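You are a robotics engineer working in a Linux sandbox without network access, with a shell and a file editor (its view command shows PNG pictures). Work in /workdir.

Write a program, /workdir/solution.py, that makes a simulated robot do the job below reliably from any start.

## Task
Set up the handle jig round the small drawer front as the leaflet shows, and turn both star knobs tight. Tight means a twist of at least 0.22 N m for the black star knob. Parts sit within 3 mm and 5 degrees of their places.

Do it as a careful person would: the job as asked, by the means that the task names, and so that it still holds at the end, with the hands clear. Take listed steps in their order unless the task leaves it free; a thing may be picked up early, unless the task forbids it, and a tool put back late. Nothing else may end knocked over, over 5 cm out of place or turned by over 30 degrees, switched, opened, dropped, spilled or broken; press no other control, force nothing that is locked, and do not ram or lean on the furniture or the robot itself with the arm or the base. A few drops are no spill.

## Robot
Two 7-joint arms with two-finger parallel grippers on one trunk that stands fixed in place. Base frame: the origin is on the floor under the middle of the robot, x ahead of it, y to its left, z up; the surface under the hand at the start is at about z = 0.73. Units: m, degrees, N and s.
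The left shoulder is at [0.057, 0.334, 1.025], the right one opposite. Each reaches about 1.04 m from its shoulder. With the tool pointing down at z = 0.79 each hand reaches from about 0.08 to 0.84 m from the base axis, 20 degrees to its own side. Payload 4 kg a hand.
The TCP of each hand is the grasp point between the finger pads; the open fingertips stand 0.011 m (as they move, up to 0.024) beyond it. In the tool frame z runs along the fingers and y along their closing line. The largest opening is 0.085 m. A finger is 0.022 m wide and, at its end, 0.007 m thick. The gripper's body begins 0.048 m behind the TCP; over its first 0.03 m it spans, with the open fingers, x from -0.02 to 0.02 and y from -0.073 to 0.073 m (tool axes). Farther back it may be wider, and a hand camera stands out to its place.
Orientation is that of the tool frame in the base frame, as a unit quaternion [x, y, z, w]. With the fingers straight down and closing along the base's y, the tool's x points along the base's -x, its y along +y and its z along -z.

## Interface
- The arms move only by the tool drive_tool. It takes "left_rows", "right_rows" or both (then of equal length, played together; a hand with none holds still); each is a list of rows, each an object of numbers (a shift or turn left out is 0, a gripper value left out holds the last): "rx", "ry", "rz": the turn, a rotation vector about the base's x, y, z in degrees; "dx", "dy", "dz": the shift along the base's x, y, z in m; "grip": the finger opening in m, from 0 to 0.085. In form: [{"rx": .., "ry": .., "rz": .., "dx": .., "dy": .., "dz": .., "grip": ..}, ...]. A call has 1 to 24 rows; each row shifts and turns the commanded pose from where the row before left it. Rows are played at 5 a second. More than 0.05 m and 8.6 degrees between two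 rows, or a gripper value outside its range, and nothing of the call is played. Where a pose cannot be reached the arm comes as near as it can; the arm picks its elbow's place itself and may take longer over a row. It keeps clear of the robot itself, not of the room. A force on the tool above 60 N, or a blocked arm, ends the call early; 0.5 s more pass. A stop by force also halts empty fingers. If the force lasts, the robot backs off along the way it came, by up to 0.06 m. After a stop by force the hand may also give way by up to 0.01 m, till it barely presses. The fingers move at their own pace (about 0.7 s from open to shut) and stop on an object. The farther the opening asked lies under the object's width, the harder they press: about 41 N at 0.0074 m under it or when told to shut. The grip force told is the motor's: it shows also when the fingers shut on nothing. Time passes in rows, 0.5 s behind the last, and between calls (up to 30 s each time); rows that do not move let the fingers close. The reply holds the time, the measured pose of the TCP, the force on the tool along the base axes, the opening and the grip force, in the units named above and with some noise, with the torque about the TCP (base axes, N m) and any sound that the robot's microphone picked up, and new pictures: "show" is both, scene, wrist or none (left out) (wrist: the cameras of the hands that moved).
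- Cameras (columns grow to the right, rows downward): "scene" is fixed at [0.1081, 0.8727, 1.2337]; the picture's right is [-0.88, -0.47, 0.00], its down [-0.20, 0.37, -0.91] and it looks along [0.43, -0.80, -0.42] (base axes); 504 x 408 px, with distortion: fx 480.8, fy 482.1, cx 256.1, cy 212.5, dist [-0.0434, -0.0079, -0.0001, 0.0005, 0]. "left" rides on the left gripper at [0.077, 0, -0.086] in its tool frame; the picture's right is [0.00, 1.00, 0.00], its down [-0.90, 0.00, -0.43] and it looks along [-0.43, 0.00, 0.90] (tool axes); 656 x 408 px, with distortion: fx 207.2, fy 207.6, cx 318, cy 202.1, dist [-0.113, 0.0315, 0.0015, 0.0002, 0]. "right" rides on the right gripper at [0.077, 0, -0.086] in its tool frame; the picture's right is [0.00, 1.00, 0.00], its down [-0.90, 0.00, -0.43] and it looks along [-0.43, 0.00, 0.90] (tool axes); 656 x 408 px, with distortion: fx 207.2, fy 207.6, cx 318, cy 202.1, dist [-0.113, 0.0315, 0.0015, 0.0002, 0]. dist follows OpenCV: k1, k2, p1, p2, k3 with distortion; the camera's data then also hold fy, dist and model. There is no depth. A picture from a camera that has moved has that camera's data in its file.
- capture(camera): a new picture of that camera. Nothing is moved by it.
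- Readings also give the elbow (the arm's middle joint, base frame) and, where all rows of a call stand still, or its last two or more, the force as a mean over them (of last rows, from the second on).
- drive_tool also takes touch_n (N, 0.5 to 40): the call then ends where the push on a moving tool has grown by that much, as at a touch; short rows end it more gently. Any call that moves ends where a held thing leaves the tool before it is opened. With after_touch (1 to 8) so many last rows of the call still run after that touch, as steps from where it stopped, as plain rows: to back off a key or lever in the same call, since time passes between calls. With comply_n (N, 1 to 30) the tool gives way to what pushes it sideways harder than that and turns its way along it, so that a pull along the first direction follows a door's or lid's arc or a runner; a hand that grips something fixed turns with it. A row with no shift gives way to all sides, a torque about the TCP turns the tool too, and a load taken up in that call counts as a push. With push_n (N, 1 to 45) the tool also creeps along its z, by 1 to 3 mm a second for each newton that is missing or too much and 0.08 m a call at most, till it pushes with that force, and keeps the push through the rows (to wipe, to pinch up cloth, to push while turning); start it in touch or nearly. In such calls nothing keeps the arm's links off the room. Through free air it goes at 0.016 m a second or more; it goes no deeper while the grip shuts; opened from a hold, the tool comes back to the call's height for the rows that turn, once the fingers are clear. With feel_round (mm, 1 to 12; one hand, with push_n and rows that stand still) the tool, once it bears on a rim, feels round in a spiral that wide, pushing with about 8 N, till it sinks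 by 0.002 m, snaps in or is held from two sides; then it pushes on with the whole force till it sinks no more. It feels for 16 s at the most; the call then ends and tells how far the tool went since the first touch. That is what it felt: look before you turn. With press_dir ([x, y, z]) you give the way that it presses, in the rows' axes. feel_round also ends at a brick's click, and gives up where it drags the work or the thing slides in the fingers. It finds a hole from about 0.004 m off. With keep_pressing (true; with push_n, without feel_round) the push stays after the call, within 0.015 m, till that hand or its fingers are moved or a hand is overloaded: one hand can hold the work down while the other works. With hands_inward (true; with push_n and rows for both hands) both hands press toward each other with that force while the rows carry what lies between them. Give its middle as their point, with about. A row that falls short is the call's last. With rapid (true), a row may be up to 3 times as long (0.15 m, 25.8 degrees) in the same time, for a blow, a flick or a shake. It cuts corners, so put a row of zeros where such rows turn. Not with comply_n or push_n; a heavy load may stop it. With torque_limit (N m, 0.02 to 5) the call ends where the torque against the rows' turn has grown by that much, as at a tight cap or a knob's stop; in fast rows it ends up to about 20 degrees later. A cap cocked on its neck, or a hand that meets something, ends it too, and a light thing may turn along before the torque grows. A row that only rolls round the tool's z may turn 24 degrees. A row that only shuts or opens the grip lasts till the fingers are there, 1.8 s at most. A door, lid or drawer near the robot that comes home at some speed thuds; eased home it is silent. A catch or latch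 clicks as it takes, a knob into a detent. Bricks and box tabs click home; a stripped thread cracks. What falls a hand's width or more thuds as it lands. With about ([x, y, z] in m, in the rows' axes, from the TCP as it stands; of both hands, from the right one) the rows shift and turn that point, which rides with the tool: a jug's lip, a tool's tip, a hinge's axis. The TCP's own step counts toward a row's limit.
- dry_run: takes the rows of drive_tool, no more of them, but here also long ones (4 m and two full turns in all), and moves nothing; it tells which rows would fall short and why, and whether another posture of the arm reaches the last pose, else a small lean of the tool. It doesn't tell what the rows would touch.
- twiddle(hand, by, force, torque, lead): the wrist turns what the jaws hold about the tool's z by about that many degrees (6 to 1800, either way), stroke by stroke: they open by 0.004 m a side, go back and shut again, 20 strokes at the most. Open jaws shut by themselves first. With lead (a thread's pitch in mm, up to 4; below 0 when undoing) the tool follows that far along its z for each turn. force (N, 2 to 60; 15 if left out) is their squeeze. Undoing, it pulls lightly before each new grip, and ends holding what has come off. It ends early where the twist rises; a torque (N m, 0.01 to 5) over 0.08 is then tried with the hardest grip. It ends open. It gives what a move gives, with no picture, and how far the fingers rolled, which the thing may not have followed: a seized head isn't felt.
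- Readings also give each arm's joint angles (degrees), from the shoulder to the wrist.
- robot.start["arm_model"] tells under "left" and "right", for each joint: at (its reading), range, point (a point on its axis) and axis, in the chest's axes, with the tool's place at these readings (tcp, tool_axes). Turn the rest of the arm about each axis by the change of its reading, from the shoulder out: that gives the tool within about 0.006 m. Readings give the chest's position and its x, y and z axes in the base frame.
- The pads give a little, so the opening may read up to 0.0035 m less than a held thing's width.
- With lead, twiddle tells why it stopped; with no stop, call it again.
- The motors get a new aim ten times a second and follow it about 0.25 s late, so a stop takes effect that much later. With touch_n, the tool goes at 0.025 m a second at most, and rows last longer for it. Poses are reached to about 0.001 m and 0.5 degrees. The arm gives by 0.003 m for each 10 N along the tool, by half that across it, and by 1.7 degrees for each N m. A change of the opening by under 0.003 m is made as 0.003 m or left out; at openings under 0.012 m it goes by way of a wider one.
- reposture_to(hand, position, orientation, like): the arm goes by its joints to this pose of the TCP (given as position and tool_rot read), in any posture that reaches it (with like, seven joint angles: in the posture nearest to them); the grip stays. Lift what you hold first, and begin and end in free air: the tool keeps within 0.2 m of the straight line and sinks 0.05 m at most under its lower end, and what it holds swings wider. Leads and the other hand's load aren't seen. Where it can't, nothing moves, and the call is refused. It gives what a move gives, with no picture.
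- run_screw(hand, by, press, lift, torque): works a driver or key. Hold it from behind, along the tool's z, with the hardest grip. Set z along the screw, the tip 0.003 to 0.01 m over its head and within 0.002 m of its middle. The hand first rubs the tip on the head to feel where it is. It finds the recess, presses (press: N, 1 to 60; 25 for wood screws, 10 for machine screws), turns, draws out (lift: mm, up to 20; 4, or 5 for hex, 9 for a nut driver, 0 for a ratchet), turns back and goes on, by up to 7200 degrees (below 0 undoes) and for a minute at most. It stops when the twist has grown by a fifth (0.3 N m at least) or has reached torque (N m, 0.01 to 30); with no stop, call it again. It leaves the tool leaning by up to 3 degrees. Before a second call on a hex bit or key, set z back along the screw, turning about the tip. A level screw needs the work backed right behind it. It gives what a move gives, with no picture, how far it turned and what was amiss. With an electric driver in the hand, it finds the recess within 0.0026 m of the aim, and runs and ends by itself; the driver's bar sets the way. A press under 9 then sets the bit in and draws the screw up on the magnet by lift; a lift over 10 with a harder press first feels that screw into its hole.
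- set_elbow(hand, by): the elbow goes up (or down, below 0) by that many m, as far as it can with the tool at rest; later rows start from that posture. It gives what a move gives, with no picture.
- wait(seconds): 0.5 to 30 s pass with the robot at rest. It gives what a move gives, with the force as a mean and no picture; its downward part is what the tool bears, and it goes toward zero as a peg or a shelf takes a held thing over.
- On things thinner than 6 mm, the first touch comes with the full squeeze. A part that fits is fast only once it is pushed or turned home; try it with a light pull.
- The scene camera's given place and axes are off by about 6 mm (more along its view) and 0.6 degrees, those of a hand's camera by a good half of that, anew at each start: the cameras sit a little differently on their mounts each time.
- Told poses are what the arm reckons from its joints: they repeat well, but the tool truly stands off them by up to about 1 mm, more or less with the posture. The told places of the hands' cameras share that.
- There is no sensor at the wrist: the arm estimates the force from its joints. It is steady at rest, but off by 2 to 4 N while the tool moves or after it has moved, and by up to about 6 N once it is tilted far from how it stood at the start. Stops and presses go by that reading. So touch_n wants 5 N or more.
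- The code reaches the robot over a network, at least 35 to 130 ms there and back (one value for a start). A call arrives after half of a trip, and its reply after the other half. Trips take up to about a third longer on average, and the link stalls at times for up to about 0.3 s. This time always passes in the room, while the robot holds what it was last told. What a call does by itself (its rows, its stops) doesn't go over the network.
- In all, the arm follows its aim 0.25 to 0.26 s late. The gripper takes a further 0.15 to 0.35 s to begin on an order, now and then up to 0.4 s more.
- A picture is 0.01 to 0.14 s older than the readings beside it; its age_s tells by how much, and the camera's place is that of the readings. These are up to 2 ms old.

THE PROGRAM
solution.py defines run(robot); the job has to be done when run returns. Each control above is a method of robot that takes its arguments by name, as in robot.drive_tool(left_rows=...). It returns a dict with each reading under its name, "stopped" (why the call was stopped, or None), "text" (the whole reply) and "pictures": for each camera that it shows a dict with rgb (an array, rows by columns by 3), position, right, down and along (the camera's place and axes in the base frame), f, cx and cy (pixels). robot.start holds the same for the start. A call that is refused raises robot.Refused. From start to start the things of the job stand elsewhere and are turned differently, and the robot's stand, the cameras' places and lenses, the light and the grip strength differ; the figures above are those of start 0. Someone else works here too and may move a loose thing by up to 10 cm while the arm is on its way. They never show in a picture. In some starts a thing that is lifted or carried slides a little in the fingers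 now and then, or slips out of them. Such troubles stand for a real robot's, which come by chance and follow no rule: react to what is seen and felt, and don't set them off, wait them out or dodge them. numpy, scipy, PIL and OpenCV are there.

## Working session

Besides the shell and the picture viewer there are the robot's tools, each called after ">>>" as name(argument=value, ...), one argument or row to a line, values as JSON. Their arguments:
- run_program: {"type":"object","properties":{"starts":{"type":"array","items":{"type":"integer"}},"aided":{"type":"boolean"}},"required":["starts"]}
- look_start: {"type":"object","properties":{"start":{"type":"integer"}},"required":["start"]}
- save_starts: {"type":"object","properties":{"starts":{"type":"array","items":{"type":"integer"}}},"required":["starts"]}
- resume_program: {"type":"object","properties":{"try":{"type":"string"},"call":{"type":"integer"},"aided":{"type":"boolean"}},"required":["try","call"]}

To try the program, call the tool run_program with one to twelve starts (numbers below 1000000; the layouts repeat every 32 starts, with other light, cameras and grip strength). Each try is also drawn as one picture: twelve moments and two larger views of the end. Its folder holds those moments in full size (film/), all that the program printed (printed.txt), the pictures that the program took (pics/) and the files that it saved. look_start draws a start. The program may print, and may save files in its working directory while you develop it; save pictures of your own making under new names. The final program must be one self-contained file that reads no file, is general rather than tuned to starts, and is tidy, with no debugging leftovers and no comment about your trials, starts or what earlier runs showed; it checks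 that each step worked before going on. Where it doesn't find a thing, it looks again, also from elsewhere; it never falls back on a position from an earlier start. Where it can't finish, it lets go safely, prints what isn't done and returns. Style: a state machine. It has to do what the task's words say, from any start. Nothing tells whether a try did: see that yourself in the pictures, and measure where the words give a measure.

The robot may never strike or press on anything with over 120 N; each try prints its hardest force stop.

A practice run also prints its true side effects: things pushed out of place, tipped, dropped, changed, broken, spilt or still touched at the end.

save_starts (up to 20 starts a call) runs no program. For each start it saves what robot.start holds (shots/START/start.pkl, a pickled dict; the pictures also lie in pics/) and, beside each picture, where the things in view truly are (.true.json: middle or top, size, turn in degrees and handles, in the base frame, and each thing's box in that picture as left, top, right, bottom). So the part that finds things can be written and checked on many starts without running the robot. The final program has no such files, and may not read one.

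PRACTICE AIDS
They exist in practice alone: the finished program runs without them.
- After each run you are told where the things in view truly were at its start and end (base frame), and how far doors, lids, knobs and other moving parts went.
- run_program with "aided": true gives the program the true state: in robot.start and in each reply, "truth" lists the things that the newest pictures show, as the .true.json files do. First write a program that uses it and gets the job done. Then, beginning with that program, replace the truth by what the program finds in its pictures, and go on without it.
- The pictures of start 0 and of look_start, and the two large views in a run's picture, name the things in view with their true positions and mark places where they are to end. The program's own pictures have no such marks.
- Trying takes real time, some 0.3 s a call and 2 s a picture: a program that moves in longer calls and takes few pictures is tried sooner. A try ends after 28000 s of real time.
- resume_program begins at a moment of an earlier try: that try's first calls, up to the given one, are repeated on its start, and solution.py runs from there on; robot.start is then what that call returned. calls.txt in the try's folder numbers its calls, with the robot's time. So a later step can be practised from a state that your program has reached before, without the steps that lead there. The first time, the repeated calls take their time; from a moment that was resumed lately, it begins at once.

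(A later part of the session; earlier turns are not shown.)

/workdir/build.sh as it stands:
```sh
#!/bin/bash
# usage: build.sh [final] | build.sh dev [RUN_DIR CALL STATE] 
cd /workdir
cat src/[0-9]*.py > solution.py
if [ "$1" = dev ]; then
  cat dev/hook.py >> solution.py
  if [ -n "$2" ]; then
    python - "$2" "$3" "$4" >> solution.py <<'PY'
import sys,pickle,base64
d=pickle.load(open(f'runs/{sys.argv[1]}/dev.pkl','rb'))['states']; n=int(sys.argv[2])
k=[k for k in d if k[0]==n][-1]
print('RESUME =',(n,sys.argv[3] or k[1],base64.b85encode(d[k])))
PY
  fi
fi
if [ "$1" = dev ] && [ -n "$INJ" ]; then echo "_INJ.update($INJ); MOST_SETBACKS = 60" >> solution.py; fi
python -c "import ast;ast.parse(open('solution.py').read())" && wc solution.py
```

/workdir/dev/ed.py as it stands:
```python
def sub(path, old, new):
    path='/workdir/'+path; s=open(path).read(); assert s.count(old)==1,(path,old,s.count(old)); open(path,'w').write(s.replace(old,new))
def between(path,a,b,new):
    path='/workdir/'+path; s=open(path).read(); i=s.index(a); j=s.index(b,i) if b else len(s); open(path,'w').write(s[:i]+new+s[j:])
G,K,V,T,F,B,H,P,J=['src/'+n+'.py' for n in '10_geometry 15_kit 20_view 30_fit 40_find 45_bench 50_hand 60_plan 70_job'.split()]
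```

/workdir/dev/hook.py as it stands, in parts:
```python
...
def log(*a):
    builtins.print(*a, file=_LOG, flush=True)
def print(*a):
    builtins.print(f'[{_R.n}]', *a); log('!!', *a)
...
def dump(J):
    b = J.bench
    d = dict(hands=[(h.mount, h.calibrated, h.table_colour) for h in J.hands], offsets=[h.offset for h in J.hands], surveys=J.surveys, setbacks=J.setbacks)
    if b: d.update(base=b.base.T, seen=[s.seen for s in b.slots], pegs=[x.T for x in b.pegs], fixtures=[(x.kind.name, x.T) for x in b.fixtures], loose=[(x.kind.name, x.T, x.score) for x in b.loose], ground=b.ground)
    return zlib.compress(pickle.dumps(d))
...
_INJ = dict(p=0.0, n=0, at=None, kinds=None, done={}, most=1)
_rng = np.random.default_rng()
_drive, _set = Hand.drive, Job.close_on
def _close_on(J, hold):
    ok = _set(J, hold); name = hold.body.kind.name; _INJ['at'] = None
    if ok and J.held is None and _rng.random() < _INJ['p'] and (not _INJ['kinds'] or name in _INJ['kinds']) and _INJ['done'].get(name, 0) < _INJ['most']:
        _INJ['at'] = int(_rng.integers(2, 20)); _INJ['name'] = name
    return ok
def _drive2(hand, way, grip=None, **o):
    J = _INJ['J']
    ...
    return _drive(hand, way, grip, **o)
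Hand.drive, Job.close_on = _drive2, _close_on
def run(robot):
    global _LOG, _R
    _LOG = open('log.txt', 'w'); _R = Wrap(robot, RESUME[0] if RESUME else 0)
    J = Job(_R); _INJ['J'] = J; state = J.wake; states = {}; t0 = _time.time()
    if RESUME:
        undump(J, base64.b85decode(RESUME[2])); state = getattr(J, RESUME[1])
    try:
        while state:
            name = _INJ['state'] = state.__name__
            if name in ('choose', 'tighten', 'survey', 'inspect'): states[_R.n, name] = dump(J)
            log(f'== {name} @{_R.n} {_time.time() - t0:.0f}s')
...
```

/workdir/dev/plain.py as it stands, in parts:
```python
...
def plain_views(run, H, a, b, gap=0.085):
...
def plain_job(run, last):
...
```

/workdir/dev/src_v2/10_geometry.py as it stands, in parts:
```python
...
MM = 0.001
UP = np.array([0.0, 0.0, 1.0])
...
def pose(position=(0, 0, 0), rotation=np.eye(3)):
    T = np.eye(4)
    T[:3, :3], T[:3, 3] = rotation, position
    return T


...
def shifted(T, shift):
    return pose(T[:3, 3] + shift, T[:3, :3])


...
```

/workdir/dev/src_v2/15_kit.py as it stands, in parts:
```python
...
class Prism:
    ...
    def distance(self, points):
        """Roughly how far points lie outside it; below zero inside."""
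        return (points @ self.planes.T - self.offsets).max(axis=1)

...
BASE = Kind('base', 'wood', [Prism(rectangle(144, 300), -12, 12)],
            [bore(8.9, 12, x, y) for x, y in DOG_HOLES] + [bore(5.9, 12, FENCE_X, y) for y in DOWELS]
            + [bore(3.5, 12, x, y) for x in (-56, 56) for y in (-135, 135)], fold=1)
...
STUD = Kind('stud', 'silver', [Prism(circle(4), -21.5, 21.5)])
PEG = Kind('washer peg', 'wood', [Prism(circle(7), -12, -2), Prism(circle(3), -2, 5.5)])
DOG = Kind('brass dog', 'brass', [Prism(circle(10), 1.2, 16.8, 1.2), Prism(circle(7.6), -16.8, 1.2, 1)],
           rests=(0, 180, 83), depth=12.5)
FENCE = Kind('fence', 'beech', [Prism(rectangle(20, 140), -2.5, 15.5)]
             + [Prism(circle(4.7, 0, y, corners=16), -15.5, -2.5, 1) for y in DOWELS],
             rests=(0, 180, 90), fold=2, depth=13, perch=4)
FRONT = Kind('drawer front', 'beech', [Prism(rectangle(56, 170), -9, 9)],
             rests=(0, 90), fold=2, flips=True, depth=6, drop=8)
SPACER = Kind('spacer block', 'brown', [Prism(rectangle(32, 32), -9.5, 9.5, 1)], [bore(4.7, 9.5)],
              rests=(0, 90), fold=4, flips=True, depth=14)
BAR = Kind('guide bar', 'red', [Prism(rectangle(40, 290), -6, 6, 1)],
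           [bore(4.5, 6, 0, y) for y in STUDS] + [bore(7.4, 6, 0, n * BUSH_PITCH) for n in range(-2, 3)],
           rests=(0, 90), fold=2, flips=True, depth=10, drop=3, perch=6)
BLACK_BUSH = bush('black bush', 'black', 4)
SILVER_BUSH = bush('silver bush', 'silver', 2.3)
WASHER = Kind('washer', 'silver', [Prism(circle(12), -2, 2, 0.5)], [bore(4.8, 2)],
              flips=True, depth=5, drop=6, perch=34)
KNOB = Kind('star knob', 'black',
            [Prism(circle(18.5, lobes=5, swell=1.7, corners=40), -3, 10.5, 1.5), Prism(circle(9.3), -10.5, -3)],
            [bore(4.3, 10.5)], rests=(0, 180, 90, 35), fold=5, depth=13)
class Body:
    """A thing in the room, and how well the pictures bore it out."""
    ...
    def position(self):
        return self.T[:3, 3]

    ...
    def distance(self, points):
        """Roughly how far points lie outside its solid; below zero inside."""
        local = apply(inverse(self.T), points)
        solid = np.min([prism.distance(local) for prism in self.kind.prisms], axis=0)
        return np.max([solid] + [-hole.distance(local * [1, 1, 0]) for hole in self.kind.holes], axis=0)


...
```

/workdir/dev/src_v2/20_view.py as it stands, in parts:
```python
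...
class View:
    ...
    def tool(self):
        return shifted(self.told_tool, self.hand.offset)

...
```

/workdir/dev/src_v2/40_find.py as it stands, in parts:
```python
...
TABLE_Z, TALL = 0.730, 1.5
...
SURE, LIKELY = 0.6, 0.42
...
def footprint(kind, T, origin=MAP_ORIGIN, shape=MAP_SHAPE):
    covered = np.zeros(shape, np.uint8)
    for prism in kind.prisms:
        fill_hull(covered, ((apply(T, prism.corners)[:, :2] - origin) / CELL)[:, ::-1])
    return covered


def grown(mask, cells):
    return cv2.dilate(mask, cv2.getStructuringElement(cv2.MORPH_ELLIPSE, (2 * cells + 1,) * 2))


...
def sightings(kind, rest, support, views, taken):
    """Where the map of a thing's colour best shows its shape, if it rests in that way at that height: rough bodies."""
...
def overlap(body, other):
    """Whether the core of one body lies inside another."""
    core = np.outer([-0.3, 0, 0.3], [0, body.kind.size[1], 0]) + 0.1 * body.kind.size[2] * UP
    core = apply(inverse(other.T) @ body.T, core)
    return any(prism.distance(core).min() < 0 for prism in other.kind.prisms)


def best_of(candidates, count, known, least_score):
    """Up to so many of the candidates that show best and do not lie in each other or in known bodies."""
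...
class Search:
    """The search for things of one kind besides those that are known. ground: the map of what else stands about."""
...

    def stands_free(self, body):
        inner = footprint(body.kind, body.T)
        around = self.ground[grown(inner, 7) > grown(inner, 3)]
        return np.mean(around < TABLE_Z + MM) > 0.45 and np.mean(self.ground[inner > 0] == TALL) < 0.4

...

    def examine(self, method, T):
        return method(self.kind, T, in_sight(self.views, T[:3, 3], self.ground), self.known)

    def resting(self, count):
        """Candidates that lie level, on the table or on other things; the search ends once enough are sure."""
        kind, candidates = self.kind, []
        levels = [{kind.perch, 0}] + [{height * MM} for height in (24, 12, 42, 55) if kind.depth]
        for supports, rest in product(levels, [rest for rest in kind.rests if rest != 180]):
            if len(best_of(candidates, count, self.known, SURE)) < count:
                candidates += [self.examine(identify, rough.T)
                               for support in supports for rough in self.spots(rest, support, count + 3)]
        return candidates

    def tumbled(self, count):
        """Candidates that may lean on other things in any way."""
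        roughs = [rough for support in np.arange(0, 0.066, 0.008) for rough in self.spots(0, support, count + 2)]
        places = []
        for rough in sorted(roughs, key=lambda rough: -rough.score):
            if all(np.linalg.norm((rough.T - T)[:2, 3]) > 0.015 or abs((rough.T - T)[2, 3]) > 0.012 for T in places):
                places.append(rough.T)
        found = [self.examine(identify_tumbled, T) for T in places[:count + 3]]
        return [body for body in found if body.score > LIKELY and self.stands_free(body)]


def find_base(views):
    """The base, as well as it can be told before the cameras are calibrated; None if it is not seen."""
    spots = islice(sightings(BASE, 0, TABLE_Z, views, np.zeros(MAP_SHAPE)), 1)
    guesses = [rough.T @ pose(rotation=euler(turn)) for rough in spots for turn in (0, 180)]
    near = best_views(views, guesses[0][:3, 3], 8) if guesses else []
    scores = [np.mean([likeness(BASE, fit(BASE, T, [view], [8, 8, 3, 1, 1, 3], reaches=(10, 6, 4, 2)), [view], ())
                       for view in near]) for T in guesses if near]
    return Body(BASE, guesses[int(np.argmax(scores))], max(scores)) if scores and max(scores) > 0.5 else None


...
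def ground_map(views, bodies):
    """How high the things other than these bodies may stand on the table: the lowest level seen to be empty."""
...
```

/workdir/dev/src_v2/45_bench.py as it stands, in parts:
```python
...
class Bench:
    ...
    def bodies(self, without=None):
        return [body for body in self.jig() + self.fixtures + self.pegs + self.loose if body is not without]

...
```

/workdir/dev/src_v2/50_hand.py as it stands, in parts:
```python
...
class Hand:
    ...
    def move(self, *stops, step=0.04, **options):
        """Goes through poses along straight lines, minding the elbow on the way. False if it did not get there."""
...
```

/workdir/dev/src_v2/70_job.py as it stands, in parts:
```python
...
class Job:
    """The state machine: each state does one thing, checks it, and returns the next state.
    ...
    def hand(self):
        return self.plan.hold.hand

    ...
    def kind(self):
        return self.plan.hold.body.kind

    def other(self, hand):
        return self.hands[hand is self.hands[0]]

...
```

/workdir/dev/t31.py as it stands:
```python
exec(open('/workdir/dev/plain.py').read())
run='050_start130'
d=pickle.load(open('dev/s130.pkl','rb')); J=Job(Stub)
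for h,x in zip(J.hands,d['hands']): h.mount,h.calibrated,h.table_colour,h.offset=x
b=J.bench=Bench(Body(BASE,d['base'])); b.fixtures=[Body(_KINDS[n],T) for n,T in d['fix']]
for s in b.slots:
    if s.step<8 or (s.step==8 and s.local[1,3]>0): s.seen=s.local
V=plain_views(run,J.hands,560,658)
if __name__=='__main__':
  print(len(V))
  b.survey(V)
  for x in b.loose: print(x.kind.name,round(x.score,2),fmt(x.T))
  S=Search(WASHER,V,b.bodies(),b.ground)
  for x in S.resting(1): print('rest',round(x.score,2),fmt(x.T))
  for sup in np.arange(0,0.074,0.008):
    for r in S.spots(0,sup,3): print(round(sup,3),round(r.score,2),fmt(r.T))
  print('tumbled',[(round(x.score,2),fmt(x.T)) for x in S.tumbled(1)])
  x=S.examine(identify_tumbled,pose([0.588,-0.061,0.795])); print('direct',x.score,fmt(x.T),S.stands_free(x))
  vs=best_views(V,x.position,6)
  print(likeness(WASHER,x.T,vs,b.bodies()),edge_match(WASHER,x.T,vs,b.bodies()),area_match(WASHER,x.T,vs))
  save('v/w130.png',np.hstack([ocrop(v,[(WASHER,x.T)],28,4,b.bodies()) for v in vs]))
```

View /workdir/v/m130c.png

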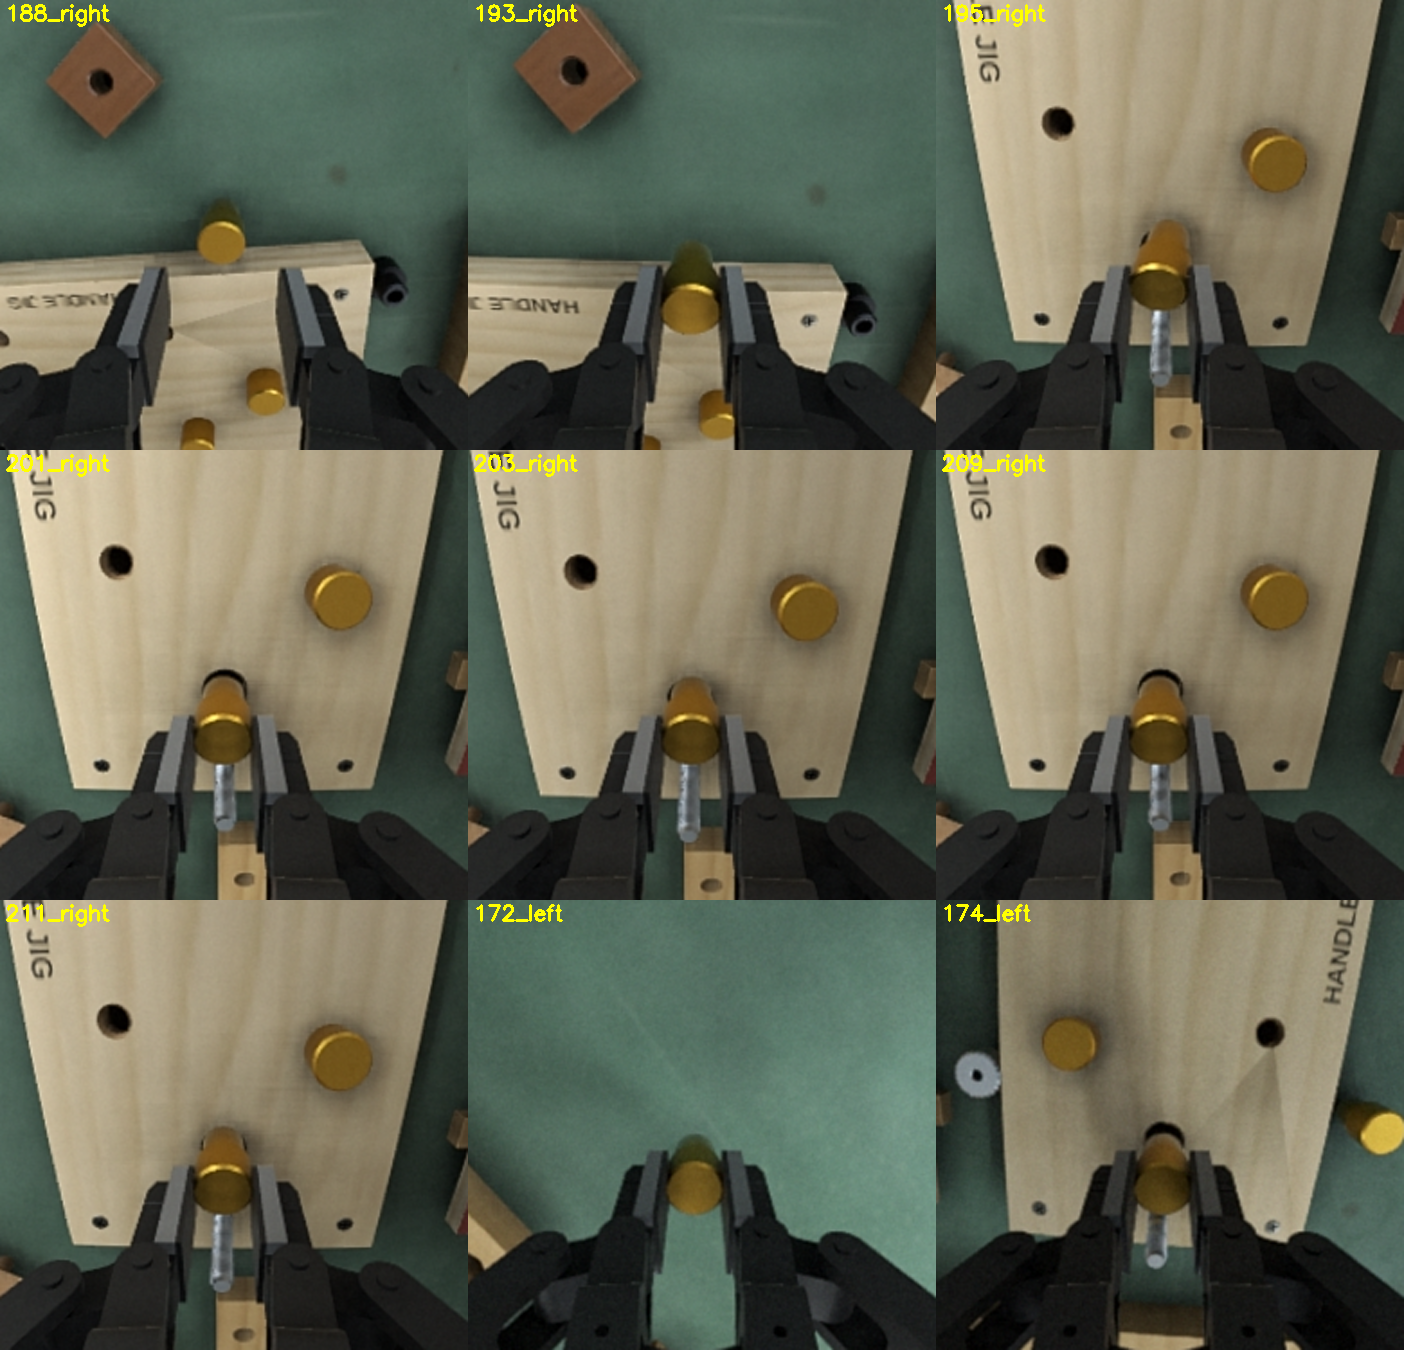

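```bash
cd /workdir && cat > /tmp/e1.py <<'E'
exec(open('/workdir/dev/ed.py').read())
between(F,"    def stands_free(self, body):","    def examine(",'''    def freedom(self, body):
        """The share of the ground round a body that is seen to be clear; zero if it is mostly shut in."""
        inner = footprint(body.kind, body.T)
        clear = np.mean(self.ground[grown(inner, 7) > grown(inner, 3)] < TABLE_Z + MM)
        return clear if clear > 0.45 and np.mean(self.ground[inner > 0] == TALL) < 0.4 else 0.0

    def spots(self, rest, support):
        """Rough bodies at the places that show the thing's colour and stand most freely, the best first."""
        found = islice(sightings(self.kind, rest, TABLE_Z + support, self.views, self.taken), 30)
        found = [Body(self.kind, rough.T, rough.score * self.freedom(rough)) for rough in found]
        return sorted((rough for rough in found if rough.score), key=lambda rough: -rough.score)

''')
sub(F,"for rough in self.spots(rest, support, count + 3)]","for rough in self.spots(rest, support)[:count + 3]]")
between(F,'        """Candidates that may lean on other things in any way."""',"\n\ndef find_base",'''        """Candidates that may lean on other things in any way; places over the base are looked at first."""
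        roughs = [rough for support in np.arange(0, 0.066, 0.008) for rough in self.spots(0, support)]
        places, found = [], []
        for rough in sorted(roughs, key=lambda rough: -rough.score):
            if all(np.linalg.norm((rough.T - T)[:2, 3]) > 0.015 or abs((rough.T - T)[2, 3]) > 0.012 for T in places):
                places.append(rough.T)
        base = next(body for body in self.known if body.kind is BASE)
        first = [n for n, T in enumerate(places) if base.distance(np.array([[*T[:2, 3], base.position[2]]])) < 0][:3]
        for n in dict.fromkeys(first + list(range(min(len(places), count + 8)))):
            if len(best_of(found, count, self.known, SURE)) < count:
                body = self.examine(identify_tumbled, places[n])
                found += [body] if body.score > LIKELY and self.freedom(body) else []
        return found
''')
E
python /tmp/e1.py; sed -i 's/S.stands_free/S.freedom/; s/S.spots(0,sup,3)/S.spots(0,sup)[:3]/' dev/t31.py; time python dev/t31.py | grep -v '^rest'; cat dev/det.py | head -50
```

```text
41
star knob 0.85 [ 816.5 -221.2  740.5] [41.7  0.   0. ]
star knob 0.83 [ 668.8 -168.3  740.5] [65.8 -0.   0. ]
0.0 0.23 [966. 266. 732.] [0. 0. 0.]
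0.0 0.22 [ 836. -148.  732.] [0. 0. 0.]
0.008 0.26 [ 834. -152.  740.] [0. 0. 0.]
0.008 0.22 [960. 266. 740.] [0. 0. 0.]
0.008 0.22 [794. 246. 740.] [0. 0. 0.]
0.016 0.34 [ 274. -514.  748.] [0. 0. 0.]
0.016 0.26 [ 832. -154.  748.] [0. 0. 0.]
0.016 0.22 [794. 248. 748.] [0. 0. 0.]
0.024 0.35 [ 274. -508.  756.] [0. 0. 0.]
0.024 0.24 [ 830. -156.  756.] [0. 0. 0.]
0.024 0.23 [ 418. -508.  756.] [0. 0. 0.]
0.032 0.37 [ 274. -500.  764.] [0. 0. 0.]
0.032 0.26 [ 416. -502.  764.] [0. 0. 0.]
0.032 0.22 [ 364. -500.  764.] [0. 0. 0.]
0.04 0.39 [ 272. -494.  772.] [0. 0. 0.]
0.04 0.29 [ 416. -496.  772.] [0. 0. 0.]
0.04 0.27 [ 362. -492.  772.] [0. 0. 0.]
0.048 0.41 [ 272. -486.  780.] [0. 0. 0.]
0.048 0.33 [ 414. -490.  780.] [0. 0. 0.]
0.048 0.28 [ 366. -484.  780.] [0. 0. 0.]
0.056 0.4 [ 272. -480.  788.] [0. 0. 0.]
0.056 0.32 [ 414. -486.  788.] [0. 0. 0.]
0.056 0.29 [ 292. -478.  788.] [0. 0. 0.]
0.064 0.4 [ 272. -474.  796.] [0. 0. 0.]
0.064 0.29 [ 958. -172.  796.] [0. 0. 0.]
0.064 0.29 [ 410. -472.  796.] [0. 0. 0.]
0.072 0.4 [ 272. -470.  804.] [0. 0. 0.]
0.072 0.34 [ 952. -176.  804.] [0. 0. 0.]
0.072 0.29 [ 412. -474.  804.] [0. 0. 0.]
tumbled [(np.float64(0.66), '[588.2 -62.2 795. ] [123.7  58.1  -1.7]'), (np.float64(0.66), '[588.2 -62.3 794.9] [ 149.6   55.8 -160.1]')]
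direct 0.6634610179552962 [588.2 -62.2 795. ] [ 86.9  51.5 -32.1] 1.0
0.7234610179552962 0.8243389228008428 0.48807923998235414
exec(open('/workdir/dev/ds.py').read())
from itertools import islice
for s in eval(sys.argv[1]):
    V,H,TT,B=loadc(s); vs=[v for v in V if v.tag in('low','high','cal')]
    known=[]; taken=np.zeros(MAP_SHAPE,np.uint8); t0=time.time()
    for k,n in ((BASE,1),(RACK,1),(BAR,1),(FRONT,1),(FENCE,1),(KNOB,2),(SPACER,2),(DOG,4),(WASHER,2),(SILVER_BUSH,2),(BLACK_BUSH,1)):
        sup=TABLE_Z+(0.034 if k is WASHER else 0.006 if k is BAR else 0)
        C=[]
        for place,hd,q in islice(sightings(k,vs,sup,taken),n+8):
            b=identify(k,place,hd,sup,vs,known); b.q=q; b.rank=len(C); C.append(b)
        C.sort(key=lambda b:-b.score); out=[]
        for b in C[:n+1]:
            tr=[t for t in TT if KINDS.get(t['name']) is k and np.linalg.norm(b.position-t['centre'])<0.008]
            tilt=angle_between(b.T[:3,2],UP)
            ok='' if k in(BASE,RACK) else ('*' if tr and (abs(tr[0]['tilt']-tilt)<15 or k.flips and abs(tr[0]['tilt']+tilt-180)<15) else '?' if tr else 'x')
            out.append(f"{b.score:.2f}{ok}{b.rank}")
        for b in C[:n]:
            known.append(b)
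            if k is not RACK: taken|=grown(footprint(k,b.T),1) if k is not BASE or 1 else 0
            elif 1: rack=footprint(k,b.T)
        if k is RACK: taken0=taken.copy(); taken|=rack
        if k is FENCE: taken&=~rack
        print(k.name[:3]+k.name.split()[-1][:1]+':'+','.join(out),end=' ')
    print('| start',s,round(time.time()-t0))
    DET=pickle.load(open('/workdir/dev/det.pkl','rb')) if os.path.exists('/workdir/dev/det.pkl') else {}
    DET[s]=[(b.kind.name,b.T) for b in known]; pickle.dump(DET,open('/workdir/dev/det.pkl','wb'))
real	0m26.196s
user	0m27.620s
sys	0m1.071s
```

```bash
cd /workdir && cat > /tmp/e2.py <<'E'
exec(open('/workdir/dev/ed.py').read())
sub(F,'''    """Whether the core of one body lies inside another."""
''','''    """Whether the core of one body lies inside another; a pin does not count, since things sit on it by a hole."""
''')
sub(F,"    return any(prism.distance(core).min() < 0 for prism in other.kind.prisms)","    return other.kind not in (STUD, PEG) and any(prism.distance(core).min() < 0 for prism in other.kind.prisms)")
E
python /tmp/e2.py; python dev/t31.py | head -5; nproc
cat > dev/t33.py <<'E'
exec(open('/workdir/dev/plain.py').read())
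run=sys.argv[1]
fs=sorted(glob.glob(f'/workdir/runs/{run}/pics/*t.png'),key=lambda f:int(f.split('/')[-1].split('_')[0]))[2:]
seq=[('right' in f.split('/')[-1],int(f.split('/')[-1].split('_')[0])) for f in fs]
# the first survey: left,right,left,right groups
ch=[i for i in range(1,len(seq)) if seq[i][0]!=seq[i-1][0]]
last=seq[ch[2]+6][1]
t0=time.time(); J=plain_job(run,last); b=J.bench; V=plain_views(run,J.hands,1,last)
out=f'{run} {len(b.fixtures)}+{len(b.loose)} min {min(x.score for x in b.loose):.2f} {time.time()-t0:.0f}s junk:'
for k in (DOG,SILVER_BUSH,BLACK_BUSH,WASHER,KNOB,SPACER,FRONT,FENCE,BAR):
    t0=time.time(); f=best_of(Search(k,V,b.bodies(),b.ground).tumbled(1),1,b.bodies(),0)
    out+=''.join(f' {k.name} {x.score:.2f} {np.round(x.position*1e3)}' for x in f)+f' ({time.time()-t0:.0f})'
print(out)
E
export OMP_NUM_THREADS=1 OPENBLAS_NUM_THREADS=1; ls runs | grep ^050 | xargs -P $(nproc) -n1 python dev/t33.py
```

```text
41
star knob 0.85 [ 816.5 -221.2  740.5] [41.7  0.   0. ]
star knob 0.83 [ 668.8 -168.3  740.5] [65.8 -0.   0. ]
washer 0.66 [588.2 -62.2 795. ] [123.7  58.1  -1.7]
rest 0.15 [ 274.  -495.7  766. ] [ 0.  0. -0.]
2
050_start123 2+16 min 0.60 26s junk: (14) (10) (11) (6) (20) (16) (20) (29) (18)
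050_start124 2+16 min 0.65 23s junk: (15) (11) (11) (6) (21) (18) (18) (30) (20)
050_start125 2+16 min 0.62 28s junk: (14) (11) (12) (7) (20) (17) (17) (25) (13)
Still running in the background as job /tmp/bash_jobs.1000/944b302fb775 (pid 12828).
```

```bash
cat /tmp/bash_jobs.1000/944b302fb775/stdout
```

```text
41
star knob 0.85 [ 816.5 -221.2  740.5] [41.7  0.   0. ]
star knob 0.83 [ 668.8 -168.3  740.5] [65.8 -0.   0. ]
washer 0.66 [588.2 -62.2 795. ] [123.7  58.1  -1.7]
rest 0.15 [ 274.  -495.7  766. ] [ 0.  0. -0.]
2
050_start123 2+16 min 0.60 26s junk: (14) (10) (11) (6) (20) (16) (20) (29) (18)
050_start124 2+16 min 0.65 23s junk: (15) (11) (11) (6) (21) (18) (18) (30) (20)
050_start125 2+16 min 0.62 28s junk: (14) (11) (12) (7) (20) (17) (17) (25) (13)
050_start126 2+16 min 0.68 18s junk: (11) (8) (9) (5) (15) (13) (12) (23) (16)
050_start127 2+16 min 0.66 26s junk: (14) (10) (11) (6) (20) (18) (18) (34) (19)
050_start128 2+16 min 0.60 65s junk: (13) (11) (13) (7) (19) (17) (17) (28) (20)
```

```bash
kill -- -$(cat /tmp/bash_jobs.1000/944b302fb775/pid); cd /workdir && cat > dev/t34.py <<'E'
exec(open('/workdir/dev/t31.py').read().split("if __name__")[0])
d=dict(hands=[(h.mount,h.calibrated,h.table_colour) for h in J.hands],offsets=[h.offset for h in J.hands],surveys=2,setbacks=0,base=b.base.T,seen=[s.seen for s in b.slots],pegs=[pose([.7349,.356,.766]),pose([.7348,.296,.766])],fixtures=[(x.kind.name,x.T) for x in b.fixtures],loose=[],ground=ground_map(V,b.bodies()))
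pickle.dump(dict(states={(503,'survey'):zlib.compress(pickle.dumps(d))},pics=[]),open('runs/050_start130/dev.pkl','wb'))
E
python dev/t34.py && ./build.sh dev 050_start130 503 survey
```

```text
  2066  13173 119198 solution.py
```

>>> resume_program(
  try="050_start130",
  call=503,
  aided=true,
)

```text
start 130: the program ran to its end; ended at 1679 s after 224 calls; force stops 0; side effects: none; picture: runs/051_start130/film.png
truly, at the start (base frame, m): brass dog middle [0.497, 0.141, 0.747], turned 173.0 degrees; brass dog middle [0.481, 0.205, 0.747], turned 127.0 degrees; brass dog middle [0.39, 0.366, 0.747], turned 91.0 degrees; brass dog middle [0.388, 0.258, 0.747], turned 1.0 degrees; silver drill bush middle [0.792, 0.353, 0.741], turned 143.0 degrees; silver drill bush middle [0.673, 0.133, 0.741], turned 146.0 degrees; black drill bush middle [0.539, 0.223, 0.741], turned 17.0 degrees; small drawer front middle [0.523, -0.26, 0.739], turned -83.0 degrees; dowelled fence middle [0.422, -0.106, 0.746], turned 151.0 degrees; red guide bar middle [0.725, 0.06, 0.746], turned -90.0 degrees; spacer block middle [0.43, 0.098, 0.739], turned 128.0 degrees; thick washer middle [0.735, 0.355, 0.766], turned -90.0 degrees; spacer block middle [0.755, -0.313, 0.739], turned 1.0 degrees; thick washer middle [0.735, 0.295, 0.766], turned -90.0 degrees; black star knob middle [0.669, -0.169, 0.74], turned 102.0 degrees; black star knob middle [0.817, -0.221, 0.74], turned -138.0 degrees
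truly, at the end (base frame, m): brass dog middle [0.629, 0.115, 0.753], turned 117.0 degrees; brass dog middle [0.629, 0.006, 0.753], turned -27.0 degrees; silver drill bush middle [0.591, 0.124, 0.785], turned 120.0 degrees; silver drill bush middle [0.591, -0.004, 0.785], turned 127.0 degrees; black drill bush middle [0.59, 0.06, 0.785], turned -103.0 degrees; small drawer front middle [0.59, 0.06, 0.763], turned -90.0 degrees; dowelled fence middle [0.551, 0.06, 0.756], turned 90.0 degrees; red guide bar middle [0.591, 0.06, 0.779], turned -90.0 degrees; spacer block middle [0.59, 0.185, 0.763], turned 179.0 degrees; thick washer middle [0.59, -0.064, 0.786], turned 22.0 degrees; spacer block middle [0.59, -0.064, 0.763], turned 0.0 degrees; black star knob middle [0.59, -0.065, 0.799], turned 79.0 degrees; black star knob middle [0.59, 0.185, 0.799], turned -66.0 degrees; brass knob middle [0.51, 0.485, 0.753], turned 90.0 degrees; dark drawer middle [0.53, 0.553, 0.774], turned -90.0 degrees; brass knob middle [0.56, 0.485, 0.753], turned 90.0 degrees
[630] The washer has been moved to where there is more room.
[727] The jig is set up and both knobs are tight.
727 calls, 67 pics, 274s
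```

```bash
cd /workdir && python - <<'E'
s=open('dev/hook.py').read()
s=s.replace("""        _INJ['at'] = int(_rng.integers(2, 20)); _INJ['name'] = name
""","""        _INJ['at'] = int(_rng.integers(2, 20)); _INJ['name'] = name
        if _rng.random() < _INJ.get('late', 0): _INJ['at'] = None; _INJ['pending'] = True
""")
s=s.replace("ok = _set(J, hold); name = hold.body.kind.name; _INJ['at'] = None","ok = _set(J, hold); name = hold.body.kind.name; _INJ['at'] = None; _INJ['pending'] = False")
s=s.replace("Hand.drive, Job.close_on = _drive2, _close_on","""Hand.drive, Job.close_on = _drive2, _close_on
_align = Job.align
def align(J):
    if _INJ.get('pending'):
        _INJ['pending'] = False; _INJ['n'] += 1; hand = J.hand; _INJ['done'][_INJ['name']] = _INJ['done'].get(_INJ['name'], 0) + 1
        hand.move(shifted(hand.aim, np.r_[_rng.normal(0, 0.004, 2), _rng.uniform(0, 0.012)]))
        _drive(hand, [hand.aim] * 4, grip=min(hand.gap + 0.012, 0.085)); log('!! INJECTED late', _INJ['name'], hand.tool[:3, 3] * 1e3)
        _drive(hand, [shifted(hand.aim, 0.03 * UP)] * 2); _drive(hand, [hand.aim] * 2, grip=0.0)
        return J.recover
    return _align(J)
Job.align = align""")
open('dev/hook.py','w').write(s)
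E
INJ="p=0.35, late=1.0" ./build.sh dev
```

```text
  2077  13250 108081 solution.py
```

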